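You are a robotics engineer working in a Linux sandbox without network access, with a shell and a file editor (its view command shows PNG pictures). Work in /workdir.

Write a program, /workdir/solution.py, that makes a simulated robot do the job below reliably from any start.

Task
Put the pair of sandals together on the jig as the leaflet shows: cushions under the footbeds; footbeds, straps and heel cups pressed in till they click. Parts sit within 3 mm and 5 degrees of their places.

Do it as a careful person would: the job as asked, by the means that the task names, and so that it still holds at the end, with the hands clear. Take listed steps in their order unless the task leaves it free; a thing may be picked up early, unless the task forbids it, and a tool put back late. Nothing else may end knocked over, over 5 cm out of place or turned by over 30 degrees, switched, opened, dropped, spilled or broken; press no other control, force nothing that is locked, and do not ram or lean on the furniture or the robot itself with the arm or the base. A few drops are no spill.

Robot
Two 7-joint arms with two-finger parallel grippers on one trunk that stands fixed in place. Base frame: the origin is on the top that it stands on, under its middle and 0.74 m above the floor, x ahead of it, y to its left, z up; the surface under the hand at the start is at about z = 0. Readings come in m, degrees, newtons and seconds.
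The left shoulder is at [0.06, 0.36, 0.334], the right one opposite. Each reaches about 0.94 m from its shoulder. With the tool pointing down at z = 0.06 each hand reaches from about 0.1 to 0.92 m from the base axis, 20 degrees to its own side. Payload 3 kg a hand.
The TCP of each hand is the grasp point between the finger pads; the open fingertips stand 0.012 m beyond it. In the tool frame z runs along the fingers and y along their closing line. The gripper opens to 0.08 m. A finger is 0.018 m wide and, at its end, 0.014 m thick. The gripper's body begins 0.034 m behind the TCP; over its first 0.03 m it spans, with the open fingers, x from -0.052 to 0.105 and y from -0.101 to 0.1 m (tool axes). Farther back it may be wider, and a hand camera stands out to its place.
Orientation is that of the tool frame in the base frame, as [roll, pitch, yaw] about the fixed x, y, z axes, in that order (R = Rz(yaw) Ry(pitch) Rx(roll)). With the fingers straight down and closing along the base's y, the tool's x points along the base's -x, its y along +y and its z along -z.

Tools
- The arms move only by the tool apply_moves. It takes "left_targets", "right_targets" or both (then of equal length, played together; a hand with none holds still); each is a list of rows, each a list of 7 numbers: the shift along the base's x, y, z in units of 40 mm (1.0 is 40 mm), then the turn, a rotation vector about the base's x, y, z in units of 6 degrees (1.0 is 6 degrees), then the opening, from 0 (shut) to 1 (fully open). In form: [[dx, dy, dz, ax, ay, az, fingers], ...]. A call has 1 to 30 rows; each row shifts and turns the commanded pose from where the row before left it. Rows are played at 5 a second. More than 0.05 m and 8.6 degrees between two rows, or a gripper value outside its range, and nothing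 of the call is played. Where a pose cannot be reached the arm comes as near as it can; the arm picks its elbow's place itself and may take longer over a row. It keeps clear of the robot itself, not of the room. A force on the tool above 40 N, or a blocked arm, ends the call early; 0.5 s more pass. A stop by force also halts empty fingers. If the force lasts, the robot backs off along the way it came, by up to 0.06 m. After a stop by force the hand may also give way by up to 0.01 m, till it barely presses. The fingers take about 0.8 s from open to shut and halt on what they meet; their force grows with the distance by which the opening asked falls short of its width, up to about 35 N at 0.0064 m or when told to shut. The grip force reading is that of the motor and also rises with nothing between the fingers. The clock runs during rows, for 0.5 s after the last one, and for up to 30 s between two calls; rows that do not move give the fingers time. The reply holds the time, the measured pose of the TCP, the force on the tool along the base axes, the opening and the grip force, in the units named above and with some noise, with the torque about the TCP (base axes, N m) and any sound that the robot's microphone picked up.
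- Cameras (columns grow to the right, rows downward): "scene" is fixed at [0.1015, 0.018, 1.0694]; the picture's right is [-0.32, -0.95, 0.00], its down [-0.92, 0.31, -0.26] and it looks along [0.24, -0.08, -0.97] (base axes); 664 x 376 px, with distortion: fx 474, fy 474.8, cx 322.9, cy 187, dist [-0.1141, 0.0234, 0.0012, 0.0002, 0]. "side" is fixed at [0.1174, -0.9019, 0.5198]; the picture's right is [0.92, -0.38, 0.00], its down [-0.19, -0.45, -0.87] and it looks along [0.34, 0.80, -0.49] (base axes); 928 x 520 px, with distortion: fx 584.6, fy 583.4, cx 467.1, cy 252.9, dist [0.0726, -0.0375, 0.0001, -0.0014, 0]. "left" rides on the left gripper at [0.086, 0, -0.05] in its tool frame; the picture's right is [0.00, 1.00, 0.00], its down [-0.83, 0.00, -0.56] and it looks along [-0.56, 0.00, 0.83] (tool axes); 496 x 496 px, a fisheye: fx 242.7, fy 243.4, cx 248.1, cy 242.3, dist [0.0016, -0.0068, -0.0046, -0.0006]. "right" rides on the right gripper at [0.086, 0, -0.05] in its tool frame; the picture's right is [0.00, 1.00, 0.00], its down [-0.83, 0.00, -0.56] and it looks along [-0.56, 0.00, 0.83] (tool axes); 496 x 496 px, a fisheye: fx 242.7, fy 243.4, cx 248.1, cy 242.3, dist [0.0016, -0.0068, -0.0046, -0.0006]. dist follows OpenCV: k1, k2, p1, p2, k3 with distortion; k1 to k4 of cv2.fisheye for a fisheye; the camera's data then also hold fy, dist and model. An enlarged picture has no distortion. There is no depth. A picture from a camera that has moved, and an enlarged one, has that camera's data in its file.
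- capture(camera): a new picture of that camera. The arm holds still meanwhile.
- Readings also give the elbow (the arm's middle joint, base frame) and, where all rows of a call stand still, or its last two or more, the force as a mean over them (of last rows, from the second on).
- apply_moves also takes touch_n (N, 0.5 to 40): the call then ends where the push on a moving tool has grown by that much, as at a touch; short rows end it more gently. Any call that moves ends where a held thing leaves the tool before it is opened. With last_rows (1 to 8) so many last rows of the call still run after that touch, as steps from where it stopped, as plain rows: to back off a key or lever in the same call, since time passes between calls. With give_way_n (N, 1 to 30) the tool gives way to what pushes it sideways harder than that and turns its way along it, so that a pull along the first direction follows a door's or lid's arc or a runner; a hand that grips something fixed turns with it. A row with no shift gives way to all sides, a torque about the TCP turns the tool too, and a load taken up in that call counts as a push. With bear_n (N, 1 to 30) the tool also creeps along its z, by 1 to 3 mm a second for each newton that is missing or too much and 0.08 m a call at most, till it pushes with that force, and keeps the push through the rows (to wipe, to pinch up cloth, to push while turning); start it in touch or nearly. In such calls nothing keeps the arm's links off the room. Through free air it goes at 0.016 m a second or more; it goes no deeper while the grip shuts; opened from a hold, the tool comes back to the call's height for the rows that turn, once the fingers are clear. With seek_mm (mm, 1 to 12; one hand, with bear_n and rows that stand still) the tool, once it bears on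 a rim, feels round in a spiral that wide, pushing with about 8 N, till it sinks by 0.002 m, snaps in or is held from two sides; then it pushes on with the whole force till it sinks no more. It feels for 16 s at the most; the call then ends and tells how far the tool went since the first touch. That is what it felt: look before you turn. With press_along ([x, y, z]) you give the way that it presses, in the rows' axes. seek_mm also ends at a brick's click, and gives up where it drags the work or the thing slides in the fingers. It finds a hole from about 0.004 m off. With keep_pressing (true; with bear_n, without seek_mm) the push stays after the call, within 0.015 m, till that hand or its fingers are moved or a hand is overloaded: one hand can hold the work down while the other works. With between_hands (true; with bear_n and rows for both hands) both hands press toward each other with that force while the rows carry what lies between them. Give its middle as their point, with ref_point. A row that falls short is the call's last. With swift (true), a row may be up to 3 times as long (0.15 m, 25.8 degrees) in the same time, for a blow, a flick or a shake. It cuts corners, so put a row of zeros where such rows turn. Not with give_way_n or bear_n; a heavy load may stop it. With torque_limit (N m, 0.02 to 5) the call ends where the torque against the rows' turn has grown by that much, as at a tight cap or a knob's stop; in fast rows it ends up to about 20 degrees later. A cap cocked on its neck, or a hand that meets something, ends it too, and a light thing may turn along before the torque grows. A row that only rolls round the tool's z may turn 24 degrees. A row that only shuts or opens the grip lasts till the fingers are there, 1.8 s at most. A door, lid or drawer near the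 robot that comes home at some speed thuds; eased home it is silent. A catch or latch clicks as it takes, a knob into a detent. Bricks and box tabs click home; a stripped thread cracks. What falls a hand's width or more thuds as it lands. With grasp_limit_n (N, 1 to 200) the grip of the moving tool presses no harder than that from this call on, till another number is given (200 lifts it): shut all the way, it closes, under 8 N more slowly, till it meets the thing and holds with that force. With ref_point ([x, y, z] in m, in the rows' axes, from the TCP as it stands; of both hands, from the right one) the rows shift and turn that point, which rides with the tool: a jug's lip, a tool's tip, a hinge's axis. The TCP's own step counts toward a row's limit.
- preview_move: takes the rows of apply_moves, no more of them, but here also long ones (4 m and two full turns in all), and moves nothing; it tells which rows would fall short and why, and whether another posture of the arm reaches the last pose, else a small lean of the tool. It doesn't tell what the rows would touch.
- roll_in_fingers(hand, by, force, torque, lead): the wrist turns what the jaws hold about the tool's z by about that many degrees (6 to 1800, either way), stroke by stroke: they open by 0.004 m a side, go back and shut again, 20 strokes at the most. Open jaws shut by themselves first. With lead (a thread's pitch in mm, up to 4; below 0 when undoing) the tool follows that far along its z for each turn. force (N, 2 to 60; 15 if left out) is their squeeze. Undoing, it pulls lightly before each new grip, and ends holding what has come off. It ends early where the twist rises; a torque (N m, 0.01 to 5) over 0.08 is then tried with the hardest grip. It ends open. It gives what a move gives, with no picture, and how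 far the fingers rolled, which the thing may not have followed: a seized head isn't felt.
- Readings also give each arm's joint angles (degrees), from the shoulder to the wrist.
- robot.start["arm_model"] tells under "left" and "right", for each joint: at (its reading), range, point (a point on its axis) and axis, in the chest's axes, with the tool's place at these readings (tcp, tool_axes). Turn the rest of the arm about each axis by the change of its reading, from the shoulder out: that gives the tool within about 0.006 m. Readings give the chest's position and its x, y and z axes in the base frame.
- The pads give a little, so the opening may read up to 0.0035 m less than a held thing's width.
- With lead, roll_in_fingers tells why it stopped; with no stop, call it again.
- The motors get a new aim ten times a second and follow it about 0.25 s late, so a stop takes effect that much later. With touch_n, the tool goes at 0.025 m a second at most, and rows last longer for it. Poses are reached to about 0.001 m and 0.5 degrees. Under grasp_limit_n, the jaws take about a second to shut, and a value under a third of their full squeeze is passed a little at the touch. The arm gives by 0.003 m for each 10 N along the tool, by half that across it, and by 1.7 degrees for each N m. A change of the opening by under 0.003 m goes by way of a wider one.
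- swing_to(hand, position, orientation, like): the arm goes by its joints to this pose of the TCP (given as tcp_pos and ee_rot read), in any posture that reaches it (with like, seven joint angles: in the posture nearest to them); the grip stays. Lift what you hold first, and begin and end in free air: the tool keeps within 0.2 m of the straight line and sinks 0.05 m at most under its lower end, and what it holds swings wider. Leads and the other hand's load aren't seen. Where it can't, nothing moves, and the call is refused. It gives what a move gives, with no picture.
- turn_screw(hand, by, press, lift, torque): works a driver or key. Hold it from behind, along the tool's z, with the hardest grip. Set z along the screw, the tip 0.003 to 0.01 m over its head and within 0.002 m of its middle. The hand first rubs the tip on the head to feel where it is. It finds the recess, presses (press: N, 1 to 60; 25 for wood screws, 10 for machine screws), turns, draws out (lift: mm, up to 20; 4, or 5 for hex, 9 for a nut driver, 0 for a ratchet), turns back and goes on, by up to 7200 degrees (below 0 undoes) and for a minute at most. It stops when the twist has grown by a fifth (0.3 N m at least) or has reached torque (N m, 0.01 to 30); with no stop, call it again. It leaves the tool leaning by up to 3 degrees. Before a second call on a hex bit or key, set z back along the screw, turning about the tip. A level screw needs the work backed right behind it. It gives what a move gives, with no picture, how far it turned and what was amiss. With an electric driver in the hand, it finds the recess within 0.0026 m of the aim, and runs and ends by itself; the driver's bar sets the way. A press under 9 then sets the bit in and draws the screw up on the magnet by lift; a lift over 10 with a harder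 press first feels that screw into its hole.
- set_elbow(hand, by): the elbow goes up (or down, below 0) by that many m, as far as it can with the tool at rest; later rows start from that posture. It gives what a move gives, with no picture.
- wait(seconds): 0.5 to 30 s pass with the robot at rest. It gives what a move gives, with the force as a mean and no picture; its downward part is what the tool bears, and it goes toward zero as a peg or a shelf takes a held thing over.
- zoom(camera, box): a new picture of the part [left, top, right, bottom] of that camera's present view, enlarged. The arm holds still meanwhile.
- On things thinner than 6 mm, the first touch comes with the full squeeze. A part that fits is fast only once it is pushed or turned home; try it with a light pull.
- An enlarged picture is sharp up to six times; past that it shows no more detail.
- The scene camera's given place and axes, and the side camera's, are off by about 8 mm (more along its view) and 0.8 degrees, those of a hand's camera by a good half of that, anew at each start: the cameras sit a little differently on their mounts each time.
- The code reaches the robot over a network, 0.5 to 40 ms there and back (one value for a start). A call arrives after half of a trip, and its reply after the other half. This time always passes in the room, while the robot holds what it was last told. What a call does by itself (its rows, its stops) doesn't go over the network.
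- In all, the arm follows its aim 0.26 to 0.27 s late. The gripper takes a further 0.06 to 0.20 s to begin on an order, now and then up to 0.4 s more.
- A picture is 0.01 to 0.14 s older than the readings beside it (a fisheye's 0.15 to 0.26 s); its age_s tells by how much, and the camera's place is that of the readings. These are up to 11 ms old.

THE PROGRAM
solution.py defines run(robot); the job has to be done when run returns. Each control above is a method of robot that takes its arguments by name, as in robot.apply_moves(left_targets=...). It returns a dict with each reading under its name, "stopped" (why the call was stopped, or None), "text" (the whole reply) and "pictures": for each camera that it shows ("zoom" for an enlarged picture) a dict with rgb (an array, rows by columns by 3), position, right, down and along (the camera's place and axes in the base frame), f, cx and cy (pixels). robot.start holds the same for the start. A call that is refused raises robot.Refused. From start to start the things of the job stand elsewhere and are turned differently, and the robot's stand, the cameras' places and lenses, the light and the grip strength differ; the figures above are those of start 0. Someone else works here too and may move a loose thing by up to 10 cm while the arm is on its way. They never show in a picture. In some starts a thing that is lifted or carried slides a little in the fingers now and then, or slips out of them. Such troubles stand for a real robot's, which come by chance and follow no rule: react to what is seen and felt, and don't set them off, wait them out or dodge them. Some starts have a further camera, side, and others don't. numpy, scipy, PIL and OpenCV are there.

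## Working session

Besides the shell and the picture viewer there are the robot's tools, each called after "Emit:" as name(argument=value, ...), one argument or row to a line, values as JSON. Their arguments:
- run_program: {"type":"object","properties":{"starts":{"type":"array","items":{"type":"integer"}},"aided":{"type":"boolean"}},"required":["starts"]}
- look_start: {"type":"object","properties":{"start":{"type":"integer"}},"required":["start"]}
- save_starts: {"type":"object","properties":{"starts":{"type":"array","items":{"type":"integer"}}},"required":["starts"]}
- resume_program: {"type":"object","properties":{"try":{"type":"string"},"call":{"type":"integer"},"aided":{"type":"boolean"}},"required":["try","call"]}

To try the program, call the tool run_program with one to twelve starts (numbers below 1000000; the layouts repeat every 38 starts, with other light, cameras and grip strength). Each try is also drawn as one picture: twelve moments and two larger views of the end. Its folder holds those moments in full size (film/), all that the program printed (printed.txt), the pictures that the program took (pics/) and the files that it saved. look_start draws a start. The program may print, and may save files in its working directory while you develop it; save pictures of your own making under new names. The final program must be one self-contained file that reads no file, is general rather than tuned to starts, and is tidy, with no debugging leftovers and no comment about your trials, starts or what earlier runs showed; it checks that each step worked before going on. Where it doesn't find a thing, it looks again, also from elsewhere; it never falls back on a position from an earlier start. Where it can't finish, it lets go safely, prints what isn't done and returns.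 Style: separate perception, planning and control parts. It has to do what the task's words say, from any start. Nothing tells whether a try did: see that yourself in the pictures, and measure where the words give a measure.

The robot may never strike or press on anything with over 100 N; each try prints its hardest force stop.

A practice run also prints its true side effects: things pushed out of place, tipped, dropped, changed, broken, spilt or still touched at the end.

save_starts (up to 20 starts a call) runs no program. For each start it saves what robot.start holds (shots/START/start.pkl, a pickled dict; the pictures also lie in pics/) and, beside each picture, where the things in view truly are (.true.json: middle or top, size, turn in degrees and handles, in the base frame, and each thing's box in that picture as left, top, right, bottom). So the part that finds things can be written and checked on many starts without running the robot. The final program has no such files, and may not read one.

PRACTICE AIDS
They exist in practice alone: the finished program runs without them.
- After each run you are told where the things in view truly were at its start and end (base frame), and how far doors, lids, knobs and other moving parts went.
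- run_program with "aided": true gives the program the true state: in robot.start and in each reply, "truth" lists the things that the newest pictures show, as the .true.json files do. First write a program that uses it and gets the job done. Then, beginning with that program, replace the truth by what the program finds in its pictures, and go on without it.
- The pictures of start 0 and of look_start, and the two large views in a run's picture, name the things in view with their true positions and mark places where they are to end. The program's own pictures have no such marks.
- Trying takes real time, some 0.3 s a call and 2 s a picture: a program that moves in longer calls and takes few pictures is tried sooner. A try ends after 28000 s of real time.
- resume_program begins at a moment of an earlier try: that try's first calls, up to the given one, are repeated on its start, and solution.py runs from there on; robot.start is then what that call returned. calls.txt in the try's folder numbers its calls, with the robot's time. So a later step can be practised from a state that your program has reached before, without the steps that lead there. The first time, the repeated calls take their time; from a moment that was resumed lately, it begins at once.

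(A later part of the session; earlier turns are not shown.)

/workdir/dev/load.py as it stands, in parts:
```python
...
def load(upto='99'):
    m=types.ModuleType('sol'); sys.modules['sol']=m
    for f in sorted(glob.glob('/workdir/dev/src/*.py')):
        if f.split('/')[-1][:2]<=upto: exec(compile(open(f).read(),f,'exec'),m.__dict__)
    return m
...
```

```bash
cd /workdir; for s in 246 259 230 231 232 233 234 235 236 237 238 239; do echo $s $(ls runs/056_start$s/pics/*.png | sort -t/ -k4 -n | tail -4 | xargs -n1 basename); done; sed -n 128,260p runs/056_start237/calls.txt | awk '{printf "%s:%s:%s ", $1,$2,substr($4,1,3)}'
```

```text
246 771_zoom.png 775_zoom.png 779_zoom.png 780_zoom.png
259 849_zoom.png 852_zoom.png 855_zoom.png 856_zoom.png
230 925_zoom.png 929_zoom.png 932_zoom.png 933_zoom.png
231 773_zoom.png 776_zoom.png 779_zoom.png 780_zoom.png
232 831_zoom.png 834_zoom.png 837_zoom.png 838_zoom.png
233 772_zoom.png 775_zoom.png 778_zoom.png 779_zoom.png
234 831_zoom.png 834_zoom.png 837_zoom.png 838_zoom.png
235 754_zoom.png 757_zoom.png 761_zoom.png 762_zoom.png
236 866_zoom.png 869_zoom.png 872_zoom.png 873_zoom.png
237 822_zoom.png 826_zoom.png 829_zoom.png 830_zoom.png
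238 868_zoom.png 871_zoom.png 874_zoom.png 875_zoom.png
239 790_zoom.png 793_zoom.png 796_zoom.png 797_zoom.png
128:161.1:zoo 129:163.2:swi 130:164.3:wai 131:164.3:cap 132:166.1:zoo 133:167.0:zoo 134:167.9:zoo 135:170.6:zoo 136:171.5:zoo 137:173.0:zoo 138:174.4:zoo 139:174.9:zoo 140:177.3:swi 141:178.3:wai 142:178.4:cap 143:179.6:zoo 144:180.6:zoo 145:182.5:zoo 146:183.5:zoo 147:184.5:zoo 148:185.3:zoo 149:185.5:zoo 150:186.2:zoo 151:186.8:zoo 152:187.8:zoo 153:188.4:zoo 154:189.1:zoo 155:189.5:zoo 156:192.3:swi 157:194.3:swi 158:195.3:wai 159:195.3:cap 160:199.8:swi 161:203.5:swi 162:204.5:wai 163:204.5:cap 164:205.8:zoo 165:206.3:zoo 166:206.8:zoo 167:211.0:swi 168:213.2:swi 169:214.4:swi 170:215.4:app 171:216.4:wai 172:216.4:zoo 173:216.5:cap 174:218.4:app 175:219.4:wai 176:219.5:cap 177:221.1:app 178:221.8:app 179:222.6:app 180:224.2:app 181:225.2:app 182:226.2:wai 183:226.2:cap 184:227.8:swi 185:228.8:wai 186:228.9:cap 187:228.9:cap 188:230.9:app 189:232.0:wai 190:232.0:cap 191:232.1:cap 192:233.0:app 193:233.7:app 194:236.3:app 195:237.3:app 196:238.3:wai 197:238.3:cap 198:239.5:app 199:240.5:wai 200:240.5:zoo 201:244.5:swi 202:246.8:swi 203:250.1:swi 204:251.1:app 205:252.1:wai 206:252.1:zoo 207:252.2:cap 208:254.3:app 209:255.3:wai 210:255.3:cap 211:256.9:app 212:258.4:app 213:259.6:app 214:260.6:wai 215:260.6:cap 216:262.0:swi 217:263.0:wai 218:263.0:cap 219:263.1:cap 220:265.1:app 221:266.1:wai 222:266.1:cap 223:266.2:cap 224:267.1:app 225:269.6:app 226:270.6:app 227:271.6:wai 228:271.6:cap 229:272.8:app 230:273.8:wai 231:273.8:zoo 232:278.7:swi 233:281.5:swi 234:282.7:app 235:283.7:wai 236:283.7:zoo 237:283.8:cap 238:285.7:app 239:286.7:wai 240:286.8:zoo 241:288.2:app 242:289.8:app 243:290.8:app 244:291.8:wai 245:291.8:zoo 246:293.9:swi 247:294.9:wai 248:295.0:zoo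 249:295.0:zoo 250:295.8:app 251:298.0:app 252:299.0:wai 253:299.0:zoo 254:299.1:zoo 255:300.1:app 256:300.8:app 257:301.5:app 258:303.1:app 259:303.9:app 260:304.8:app 
```

```bash
cd /workdir; cat dev/src/80_job.py
```

```text
class Job:
    """Goes through the leaflet's steps, checking each and trying again where one goes wrong."""
    TRIES = 14
    PECKS = ((0, 0), (0.7, 0), (-0.7, 0), (0, 0.7), (0, -0.7), (1.5, 0), (-1.5, 0), (2.3, 0), (-2.3, 0))
    PRESSES = (12, 12, 14, 18, 22)

    def __init__(self, robot):
        self.scene = Scene()
        self.mover = Mover(robot, self.scene)
        self.scout = Scout(self.mover, self.scene)
        self.done, self.doubts, self.tried, self.relayed, self.clicks = [], [], [], [], 0

    def work(self):
        self.mover.take_turn(HANDS[1])
        self.mover.park()
        self.scout.get_bearings()
        for kind, side in STEPS:
            self.step(kind, side)
            self.done.append((kind, side))
        for sole in [self.scene.all_of(kind)[0] for kind in SOLES.values()]:
            if not any(self.scout.inspect(sole, sole.base) for _ in range(3)):
                self.doubts.append(f"the {sole.kind.name} no longer sits right on the jig")

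    @property
    def new_clicks(self):
        return self.mover.body.latched - self.clicks

    def step(self, kind, side):
        base = self.scene.base_for(kind, side)
        for_later = sorted(self.scene.loose(kind), key=lambda part: side * part.middle[1])[1:]
        for _ in range(self.TRIES):
            try:
                if self.mover.load:
                    self.set_down()
                    self.scout.find_again(base)
                    if kind in FOOTBEDS.values():
                        self.redo_cushions(base, side)
                self.scout.find_lost()
                if self.mount(kind, base, for_later):
                    self.clicks += kind.clicks
                    return self.make_fast(base)
            except Impasse:
                raise
            except Setback as setback:
                print(f"Trying again: {setback}.")
        raise Impasse(f"the {kind.name} couldn't be put in")

    def redo_cushions(self, base, side):
        """Goes through the steps of a sole's cushions again, as one that isn't quite in keeps the footbed out."""
        for cushion in [part for part in self.scene.things if part.base is base and part.kind.drop]:
            cushion.base = None
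            self.step(cushion.kind, side)

    def make_fast(self, base):
        """Presses the parts on a base home again, one by one, while one of them has been heard to come loose."""
        riders = [part for kind in KINDS[::-1] for part in self.scene.all_of(kind) if part.base is base and kind.clicks]
        for hand, part in product(HANDS, riders):
            if self.new_clicks < 0 and (stop := self.mover.planner().pressing(hand, part)):
                with suppress(Setback):
                    self.press(hand, stop)
        if self.new_clicks < 0:
            self.doubts.append(f"a part on the {base.kind.name} came loose and didn't click in again")
        self.clicks += self.new_clicks

    def reach(self, hand, stop):
        """Brings an empty hand above a stop, with its fingers set for it."""
        self.mover.take_turn(hand)
        self.mover.go(stop.postures, stop.costs)
        self.mover.arm.grip(stop.opening)
        return self.mover.arm

    def press(self, hand, stop):
        arm = self.reach(hand, stop)
        arm.settle(raised(stop.tool, stop.lift), MM)
        with self.mover.descent():
            arm.sink(raised(stop.tool, 3 * MM))
            arm.bear_down(self.PRESSES[0], stop.tool)

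    def jog(self, part, seat):
        """Pushes a cushion that hangs on the rim of its pocket toward the middle, and pats it down."""
        hand, width = self.mover.arm.hand, part.kind.holds[0].width * MM
        if stop := self.mover.planner(part).jogging(hand, part, seat):
            arm = self.reach(hand, stop)
            with self.mover.descent():
                arm.sink(raised(stop.tool, 14 * MM))
                with self.mover.descent():
                    arm.settle(stop.tool, 0.7 * MM)
                    arm.grip(width - 5 * MM)
                    arm.grip(stop.opening)
                arm.grip(width / 2)
                arm.plunge(raised(stop.tool, 10 * MM), 14 * MM, 8)

    def ease_in(self, part, base):
        """Looks whether a part that is about at its seat sits in it, and helps a cushion to; tells whether it does."""
        kind = part.kind
        for _ in range(4 if kind.drop else 1):
            if part in self.scene.things and deviation(kind, part.pose, seat_on(base, kind))[0] < 10 * MM:
                if kind.drop:
                    with suppress(Setback):
                        self.jog(part, seat_on(base, kind))
                if self.scout.inspect(part, base):
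                    part.base = base
                    return True
        return False

    def mount(self, kind, base, for_later):
        """Brings a part into its seat, or else a step nearer to that; tells whether it sits."""
        if self.scene.lacking(kind):
            self.scout.survey([kind])
        if any(self.ease_in(part, base) for part in self.scene.loose(kind)):
            return True
        if self.scene.lost:
            return False
        seat, loose = seat_on(base, kind), self.scene.loose(kind)
        reluctance = {part: len(history(part, self.tried)) + 2.5 * (part in for_later) for part in loose}
        for part in sorted(loose, key=reluctance.get):
            planner = self.mover.planner(part)
            transfer = planner.to_seat(part, seat, self.tried)
            if transfer and (transfer.hold.cost < UNSURE or part in self.relayed):
                self.pick(transfer)
                self.insert(base, transfer.goal)
                return True
            if transfer := planner.relay(part, self.tried) or planner.clearance(part, self.tried):
                self.pick(transfer)
                self.set_down(carry(transfer.goal, transfer.part.kind.shape.middle) * (1, 1, 0))
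                self.relayed.append(self.tried.pop().part)
                return False
        raise Impasse(f"no {kind.name} was found that a hand can take")

    def pick(self, transfer):
        mover, part, hold = self.mover, transfer.part, transfer.hold
        grasp = inverse(part.pose) @ transfer.pick.tool
        self.tried.append(transfer)
        arm = self.reach(transfer.hand, transfer.pick)
        self.look_at(part, 5 * MM)
        self.scout.glance(arm.view(), part.middle)
        room = mover.planner(part).room(part.pose @ grasp, part, hold, leeway=0.7 * MM)
        if room is None:
            raise Setback("there is no room for the hand")
        arm.grip(room[0])
        arm.settle(raised(part.pose @ grasp, transfer.pick.lift), 1.5 * MM)
        with mover.descent():
            arm.sink(raised(part.pose @ grasp, 20 * MM))
            self.look_at(part, 3 * MM)
            arm.sink(part.pose @ grasp)
            arm.settle(part.pose @ grasp, 0.7 * MM)
            if hold.gape > 10:
                arm.grip_softly()
            else:
                arm.grip(0)
            if not -4.5 * MM < arm.opening - hold.width * MM < 6 * MM:
                arm.grip(room[0])
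                self.scene.lose(part)
                raise Setback(f"the {part.kind.name} isn't between the fingers as it should be")
            in_hand = in_fingers(part.pose @ grasp, part, hold)
            in_hand[[0, 2], 3] = (inverse(arm.tool) @ part.pose)[[0, 2], 3]
            mover.load, mover.body.let_slip = Load(part, hold, in_hand), False
        self.look_at_load()

    def look_at(self, part, reach):
        if not self.scout.track(part, reach=reach):
            self.scene.lose(part)
            raise Setback(f"the {part.kind.name} isn't where it was")

    def look_at_load(self):
        if not self.scout.measure_load():
            raise Setback(f"the {self.mover.load.part.kind.name} can't be made out in the fingers")

    def insert(self, base, goal):
        """Carries the held part to its seat on a base and puts it in, again if it pops loose as the fingers open."""
        mover, arm, part = self.mover, self.mover.arm, self.mover.load.part
        berth = mover.planner(part).seating(arm.hand, mover.load, goal)
        if berth is None:
            raise Setback(f"the {part.kind.name} can't be put in as it sits in the fingers")
        stop, on_base = berth.stop, inverse(base.pose) @ berth.pose
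        mover.go(stop.postures, stop.costs)
        self.look_at_load()
        self.scout.track(base, play(2, 2, 0.5, 0, 0, 1.5), 3 * MM)
        arm.settle(raised(base.pose @ on_base, stop.lift) @ inverse(mover.load.pose), 2 * MM)
        with mover.descent():
            self.feel_in(base, on_base)
            latched = mover.body.latched
            for _ in range(3):
                arm.grip(stop.opening)
                if mover.body.latched >= latched:
                    break
                arm.grip(0)
                arm.bear_down(self.PRESSES[0], arm.tool)
                if mover.body.latched < latched:
                    self.feel_in(base, on_base)
            self.let_go(stop.opening)
            part.pose = raised(base.pose @ on_base, -part.kind.drop * MM)
            views = [] if part.kind.clicks else [arm.view(part)]
        if views and not self.scout.sits(part, part.pose, [arm.view(part), *views]):
            raise Setback(f"the {part.kind.name} doesn't sit right")
        part.base = base

    def feel_in(self, base, on_base):
        """Lowers the held part into its seat, a little to another side each time that it meets the rim instead."""
        mover, arm, kind = self.mover, self.mover.arm, self.mover.load.part.kind
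        rim, bottomed = (kind.lead - kind.drop) * MM, 0

        def tool_at(height):
            return raised(base.pose @ on_base, height) @ inverse(mover.load.pose)

        for ahead, aside in self.PECKS:
            arm.sink(tool_at(rim + 10 * MM))
            self.look_at_load()
            self.scout.track(base, play(0.7, 0.7, 0.3, 0, 0, 0.4), 1.5 * MM)
            offset = frame(MM * (aside * arm.tool[:3, 1] + ahead * np.cross(Z, arm.tool[:3, 1])))
            arm.settle(offset @ tool_at(rim + 2 * MM), 0.55 * MM)
            latched = mover.body.latched
            arm.plunge(offset @ tool_at(rim - 2 * MM), rim + 2 * MM, 5)
            height = arm.tool[2, 3] - tool_at(0)[2, 3]
            tips = carry(arm.tool, finger_skin(arm.opening))[:, 2].min() - base.pose[2, 3] - SOLE_TOP * MM
            if kind.drop and tips < 0.7 * MM:
                arm.move(raised(arm.tool, 1.4 * MM - tips))
                return
            if not kind.clicks and height < (-MM if kind.drop else 2 * MM):
                return
            if kind.clicks and height < 2.5 * MM:
                bottomed += 1
                for force in self.PRESSES:
                    if mover.body.latched <= latched:
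                        arm.bear_down(force, tool_at(0))
            if mover.body.latched > latched:
                return
            mover.check_load()
            if bottomed == 2:
                break
        raise Setback(f"the {kind.name} doesn't go into its place")

    def let_go(self, opening):
        self.mover.load = None
        self.mover.arm.grip(opening)

    def set_down(self, *spots):
        """Lays the held part on a free place of the table, at one of the given spots if that can be."""
        mover, arm = self.mover, self.mover.arm
        seen = self.scout.measure_load()
        part, hold, in_hand = mover.load
        planner = mover.planner(part)
        kind, side = STEPS[len(self.done)]
        seat = seat_on(self.scene.base_for(kind, side), kind) if part.kind is kind else None
        spots = [*spots, *planner.free_spots]
        berth = planner.berth(arm.hand, part.kind, hold, in_hand, spots, arm.posture[None], seat)
        if berth is None:
            return self.lower_here()
        mover.go(berth.stop.postures, berth.stop.costs)
        seen &= self.scout.measure_load()
        with mover.descent():
            if seen and is_at(part, arm.tool @ in_hand):
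                arm.sink(raised(berth.stop.tool, 12 * MM))
            arm.move(raised(berth.stop.tool, -2 * MM), 3 * MM, touch_n=4)
            self.let_go(berth.stop.opening)
            part.pose = berth.rest
        return self.look_at(part, 7 * MM)

    def lower_here(self):
        """Lowers the held part straight down till it touches something, and lets go."""
        arm, part = self.mover.arm, self.mover.load.part
        with self.mover.descent():
            arm.move(raised(arm.tool, -arm.tool[2, 3]), 5 * MM, touch_n=3)
            part.pose = arm.tool @ self.mover.load.pose
            self.scene.lose(part)
            self.let_go(arm.opening + 12 * MM)

    def wind_up(self):
        """Lets go of what is still held, takes the hand clear and tells what isn't done."""
        for way_out in (self.set_down, self.lower_here):
            if self.mover.load:
                with suppress(Setback):
                    way_out()
        with suppress(Setback):
            self.mover.park()
        names = {side: name for name, side in SIDES.items()}
        open_points = [f"the {names[side]} sandal lacks its {kind.name.removeprefix(names[side] + ' ')}"
                       for kind, side in STEPS[len(self.done):]] + self.doubts
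        print(f"Not done: {'; '.join(open_points)}." if open_points else "Both sandals are together.")


def run(robot):
    job = Job(robot)
    try:
        job.work()
    except Exception as trouble:
        print(f"Giving up: {trouble}.")
    job.wind_up()
```

```bash
cd /workdir; python - <<'E'
import cv2,numpy as np
ims=[]
for s in (246,259,230,231,232,233,234,235,236,237,238,239):
    im=cv2.imread(f'runs/056_start{s}/film.png')
    h=im.shape[0]
    c=im[600:1000,640:1280]
    c=cv2.resize(c[0:200,170:470],None,fx=1.6,fy=1.6,interpolation=cv2.INTER_CUBIC)
    cv2.putText(c,str(s),(5,20),0,.7,(255,255,255),2)
    ims.append(c)
cv2.imwrite('/tmp/m056.png',np.vstack([np.hstack(ims[i:i+3]) for i in range(0,12,3)]))
import glob
ims=[]
for s in (246,259,230,231,232,233,234,235,236,237,238,239):
    f=sorted(glob.glob(f'runs/056_start{s}/pics/*.png'),key=lambda p:int(p.split('/')[-1].split('_')[0]))
    for p in (f[-4],f[-1]):
        c=cv2.resize(cv2.imread(p),(250,250),interpolation=cv2.INTER_AREA); cv2.putText(c,str(s),(5,20),0,.6,(0,255,255),2); ims.append(c)
cv2.imwrite('/tmp/z056.png',np.vstack([np.hstack(ims[i:i+6]) for i in range(0,24,6)]))
E
sed -n 260,800p runs/056_start237/calls.txt | awk '{printf "%s:%s:%s ", $1,int($2),substr($4,1,1)}'
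```

```text
260:304:a 261:305:w 262:305:z 263:306:a 264:307:w 265:307:z 266:311:s 267:312:a 268:313:w 269:313:z 270:313:c 271:314:a 272:316:a 273:317:w 274:317:z 275:318:a 276:319:a 277:321:a 278:322:w 279:322:z 280:324:s 281:325:w 282:325:z 283:325:c 284:327:a 285:328:w 286:328:z 287:328:c 288:329:a 289:330:a 290:331:a 291:331:a 292:333:a 293:334:a 294:335:a 295:336:w 296:336:z 297:337:a 298:338:w 299:338:z 300:343:s 301:345:s 302:347:s 303:349:s 304:350:a 305:351:w 306:351:z 307:351:c 308:353:a 309:354:w 310:354:z 311:355:a 312:356:a 313:357:a 314:358:a 315:359:a 316:360:w 317:360:z 318:363:s 319:364:w 320:364:z 321:364:z 322:365:a 323:367:a 324:368:w 325:368:z 326:368:z 327:369:a 328:370:a 329:371:a 330:372:a 331:372:a 332:373:a 333:374:a 334:375:w 335:375:z 336:376:z 337:377:a 338:378:a 339:379:a 340:380:a 341:381:w 342:381:z 343:382:a 344:383:w 345:383:z 346:388:s 347:390:s 348:391:a 349:392:w 350:392:z 351:392:c 352:394:a 353:395:w 354:395:z 355:397:a 356:397:a 357:398:a 358:399:a 359:401:a 360:402:a 361:403:w 362:403:z 363:406:s 364:407:w 365:407:z 366:407:z 367:409:a 368:410:w 369:410:z 370:410:c 371:411:a 372:412:a 373:413:a 374:414:a 375:415:w 376:415:z 377:416:a 378:418:w 379:418:z 380:423:s 381:425:s 382:426:a 383:427:w 384:427:z 385:427:c 386:429:a 387:430:w 388:430:c 389:432:a 390:434:a 391:435:a 392:436:w 393:436:c 394:437:s 395:439:s 396:440:w 397:440:c 398:440:z 399:442:a 400:443:w 401:443:c 402:443:c 403:444:a 404:444:a 405:445:a 406:447:a 407:448:a 408:449:a 409:453:s 410:456:s 411:457:s 412:459:s 413:460:a 414:461:w 415:461:z 416:461:c 417:463:a 418:464:w 419:464:c 420:466:a 421:468:a 422:469:a 423:470:w 424:470:c 425:473:s 426:474:w 427:474:c 428:474:z 429:476:a 430:477:w 431:477:c 432:477:c 433:478:a 434:478:a 435:479:a 436:480:a 437:482:a 438:484:a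 439:485:a 440:487:s 441:490:s 442:491:a 443:492:w 444:492:z 445:492:c 446:494:a 447:495:w 448:495:z 449:497:a 450:497:a 451:499:a 452:500:a 453:501:w 454:501:z 455:502:s 456:504:s 457:506:w 458:506:z 459:506:z 460:506:a 461:508:a 462:509:w 463:509:z 464:509:c 465:510:a 466:511:a 467:513:a 468:514:a 469:515:w 470:515:z 471:515:c 472:516:a 473:517:a 474:519:a 475:520:a 476:522:a 477:524:s 478:527:s 479:530:s 480:531:s 481:532:a 482:533:w 483:533:z 484:533:c 485:535:a 486:536:w 487:536:z 488:537:a 489:539:a 490:540:a 491:541:w 492:541:z 493:543:s 494:545:s 495:546:w 496:546:z 497:546:z 498:547:a 499:548:a 500:549:w 501:550:z 502:550:c 503:551:a 504:551:a 505:552:a 506:553:a 507:554:a 508:554:a 509:557:a 510:558:a 511:559:a 512:562:s 513:565:s 514:566:a 515:567:w 516:567:z 517:567:c 518:569:a 519:570:w 520:570:z 521:572:a 522:573:a 523:575:a 524:576:w 525:576:z 526:577:s 527:579:s 528:580:w 529:580:z 530:580:z 531:581:a 532:583:a 533:584:w 534:584:z 535:584:c 536:585:a 537:586:a 538:587:a 539:587:a 540:588:a 541:589:a 542:590:a 543:592:a 544:593:a 545:594:a 546:596:s 547:599:s 548:601:s 549:602:s 550:603:a 551:604:w 552:604:z 553:604:c 554:607:a 555:608:w 556:608:z 557:610:a 558:611:a 559:612:a 560:613:w 561:613:z 562:615:s 563:618:s 564:619:w 565:619:z 566:619:z 567:620:a 568:622:a 569:623:w 570:623:z 571:623:c 572:624:a 573:626:a 574:627:a 575:628:a 576:633:s 577:636:s 578:637:s 579:638:a 580:639:w 581:639:z 582:639:c 583:642:a 584:643:w 585:643:z 586:644:a 587:646:a 588:647:a 589:648:w 590:648:z 591:650:s 592:651:s 593:652:w 594:652:z 595:652:z 596:652:a 597:655:a 598:656:w 599:656:z 600:656:z 601:657:a 602:658:a 603:660:a 604:661:a 605:663:a 606:665:s 607:666:w 608:666:z 609:666:c 610:669:a 611:670:w 612:670:z 613:672:a 614:673:a 615:675:a 616:676:w 617:676:z 618:677:s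 619:678:s 620:679:w 621:679:z 622:679:z 623:682:a 624:683:w 625:683:z 626:683:z 627:684:a 628:685:a 629:686:a 630:687:a 631:689:a 632:690:a 633:692:a 634:695:s 635:696:s 636:697:a 637:698:w 638:698:z 639:698:c 640:700:a 641:701:w 642:701:z 643:703:a 644:704:a 645:709:s 646:710:w 647:710:z 648:711:c 649:712:a 650:714:a 651:715:w 652:715:z 653:716:a 654:717:a 655:724:s 656:725:w 657:725:z 658:725:c 659:728:s 660:731:s 661:732:a 662:733:w 663:733:z 664:733:c 665:735:a 666:736:w 667:736:z 668:738:a 669:738:a 670:739:a 671:740:a 672:741:a 673:741:a 674:742:a 675:743:a 676:745:a 677:746:a 678:747:w 679:747:z 680:750:s 681:751:s 682:753:s 683:756:s 684:757:w 685:757:z 686:757:z 687:760:a 688:761:w 689:761:z 690:761:z 691:762:a 692:763:a 693:764:a 694:765:a 695:767:a 696:768:a 697:769:a 698:773:s 699:776:s 700:778:s 701:780:s 702:781:w 703:781:z 704:782:c 705:784:a 706:785:w 707:785:z 708:786:a 709:787:a 710:790:s 711:793:s 712:794:w 713:794:z 714:794:c 715:795:a 716:797:a 717:798:w 718:798:z 719:799:a 720:801:a 721:805:s 722:806:s 723:808:a 724:809:w 725:809:z 726:809:c 727:811:a 728:812:w 729:812:z 730:813:a 731:814:a 732:820:s 733:821:w 734:821:z 735:822:c 736:824:a 737:825:w 738:825:z 739:826:a 740:827:a 741:828:a 742:828:a 743:830:a 744:831:a 745:832:w 746:832:z 747:837:s 748:838:s 749:839:w 750:839:z 751:839:z 752:842:a 753:843:w 754:843:z 755:843:z 756:844:a 757:847:a 758:848:a 759:849:a 760:850:a 761:853:s 762:854:w 763:854:z 764:858:s 765:859:w 766:859:z 767:859:z 768:866:s 769:867:w 770:867:z 771:870:s 772:871:w 773:871:z 774:871:z 775:875:s 776:878:s 
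```

View /tmp/z056.png

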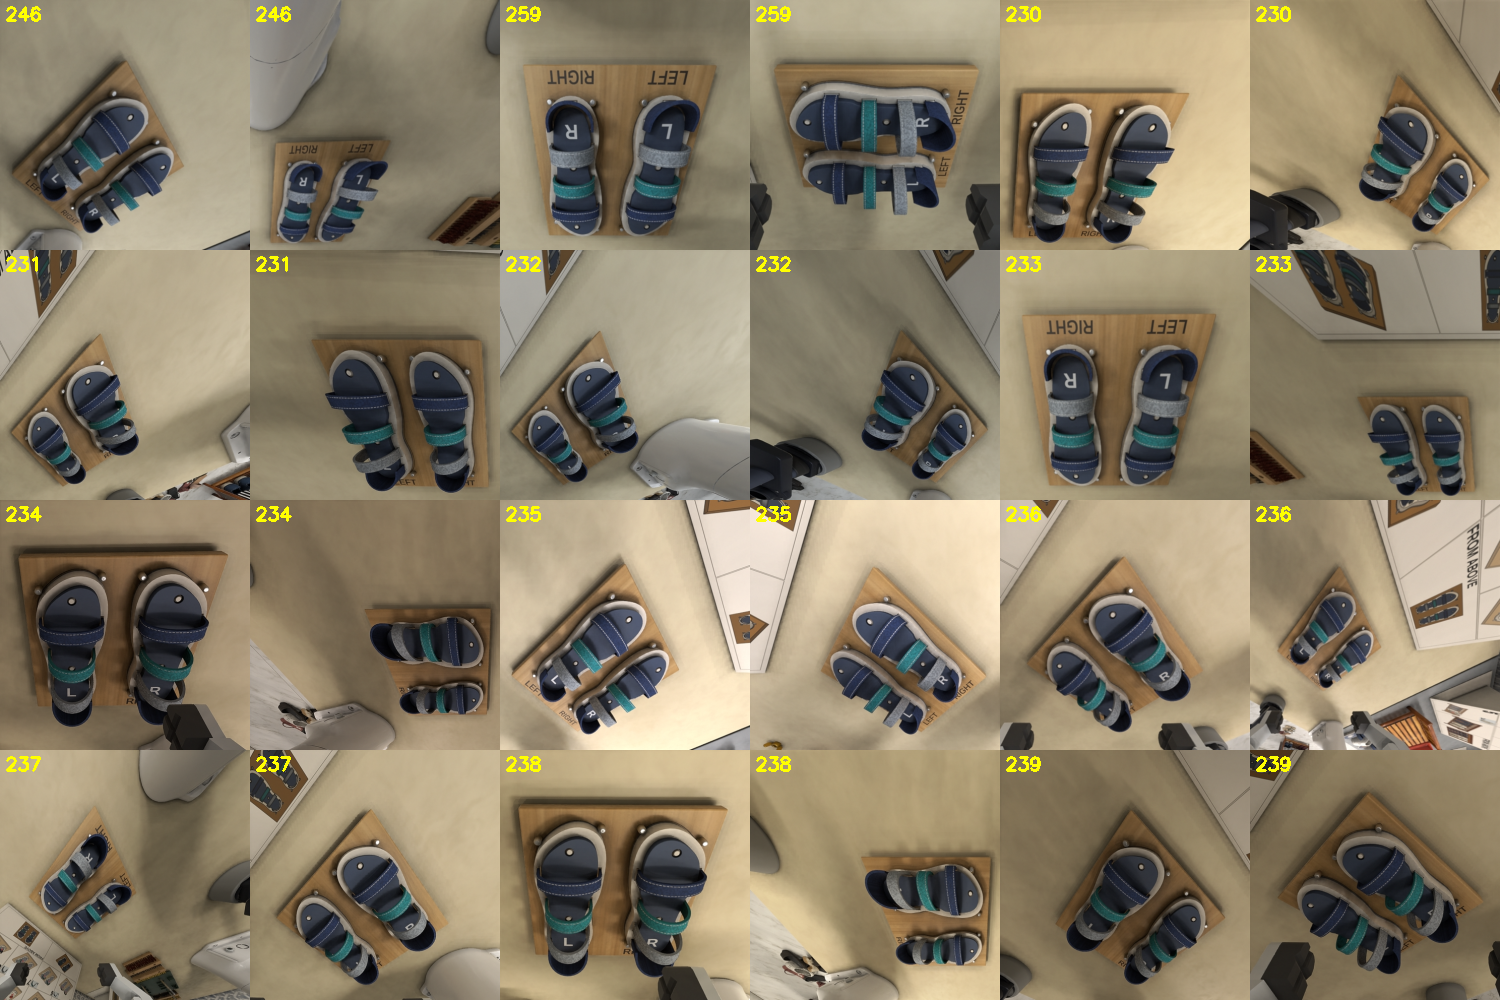

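```bash
cd /workdir; python - <<'E'
import cv2,numpy as np,glob,json
f=sorted(glob.glob('runs/056_start237/pics/*.png'),key=lambda p:int(p.split('/')[-1].split('_')[0]))
calls=[l.split() for l in open('runs/056_start237/calls.txt')]
pc=[c for c in calls if c[3] in('zoom','capture')]
f=[p for p in f if not p.split('/')[-1].startswith('000')]
print(len(f),len(pc))
ims=[]
for p,c in zip(f,pc):
    if int(c[0]) in (639,642,648,652,658,664,667,704,707,714,718,726,729,735,738):
        j=json.load(open(p[:-4]+'.json'))
        print(c,p,np.round(j['position'],3),np.round(j['along'],2))
        im=cv2.resize(cv2.imread(p),(380,380),interpolation=cv2.INTER_AREA); cv2.putText(im,c[0]+' '+c[1],(5,20),0,.6,(0,255,255),2); ims.append(im)
ims+= [ims[0]*0]*(-len(ims)%4)
cv2.imwrite('/tmp/t237.png',np.vstack([np.hstack(ims[i:i+4]) for i in range(0,len(ims),4)]))
E
```

```text
257 257
['639', '698.7', 's', 'capture'] runs/056_start237/pics/689_left.png [0.232 0.112 0.141] [ 0.54 -0.18 -0.82]
['642', '701.8', 's', 'zoom'] runs/056_start237/pics/692_zoom.png [0.232 0.112 0.109] [ 0.53 -0.18 -0.83]
['648', '711.0', 's', 'capture'] runs/056_start237/pics/698_left.png [0.395 0.056 0.14 ] [-0.53  0.18 -0.83]
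['652', '715.4', 's', 'zoom'] runs/056_start237/pics/702_zoom.png [0.396 0.056 0.108] [-0.53  0.18 -0.83]
['658', '725.2', 's', 'capture'] runs/056_start237/pics/708_left.png [0.247 0.107 0.162] [ 0.33 -0.11 -0.94]
['664', '733.7', 's', 'capture'] runs/056_start237/pics/715_right.png [ 0.483 -0.561  0.141] [-0.15 -0.54 -0.83]
['667', '736.8', 's', 'zoom'] runs/056_start237/pics/718_zoom.png [ 0.484 -0.562  0.107] [-0.16 -0.54 -0.83]
['704', '782.0', 's', 'capture'] runs/056_start237/pics/758_left.png [0.381 0.062 0.162] [-0.33  0.11 -0.94]
['707', '785.0', 's', 'zoom'] runs/056_start237/pics/761_zoom.png [0.382 0.061 0.13 ] [-0.33  0.11 -0.94]
['714', '794.3', 's', 'capture'] runs/056_start237/pics/768_left.png [0.232 0.111 0.141] [ 0.53 -0.18 -0.83]
['718', '798.6', 's', 'zoom'] runs/056_start237/pics/772_zoom.png [0.232 0.112 0.107] [ 0.53 -0.18 -0.83]
['726', '809.1', 's', 'capture'] runs/056_start237/pics/780_left.png [0.222 0.115 0.121] [ 0.71 -0.24 -0.66]
['729', '812.2', 's', 'zoom'] runs/056_start237/pics/783_zoom.png [0.223 0.115 0.088] [ 0.71 -0.24 -0.66]
['735', '822.0', 's', 'capture'] runs/056_start237/pics/790_left.png [0.381 0.061 0.162] [-0.33  0.11 -0.94]
['738', '825.1', 's', 'zoom'] runs/056_start237/pics/793_zoom.png [0.382 0.061 0.13 ] [-0.33  0.12 -0.94]
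```

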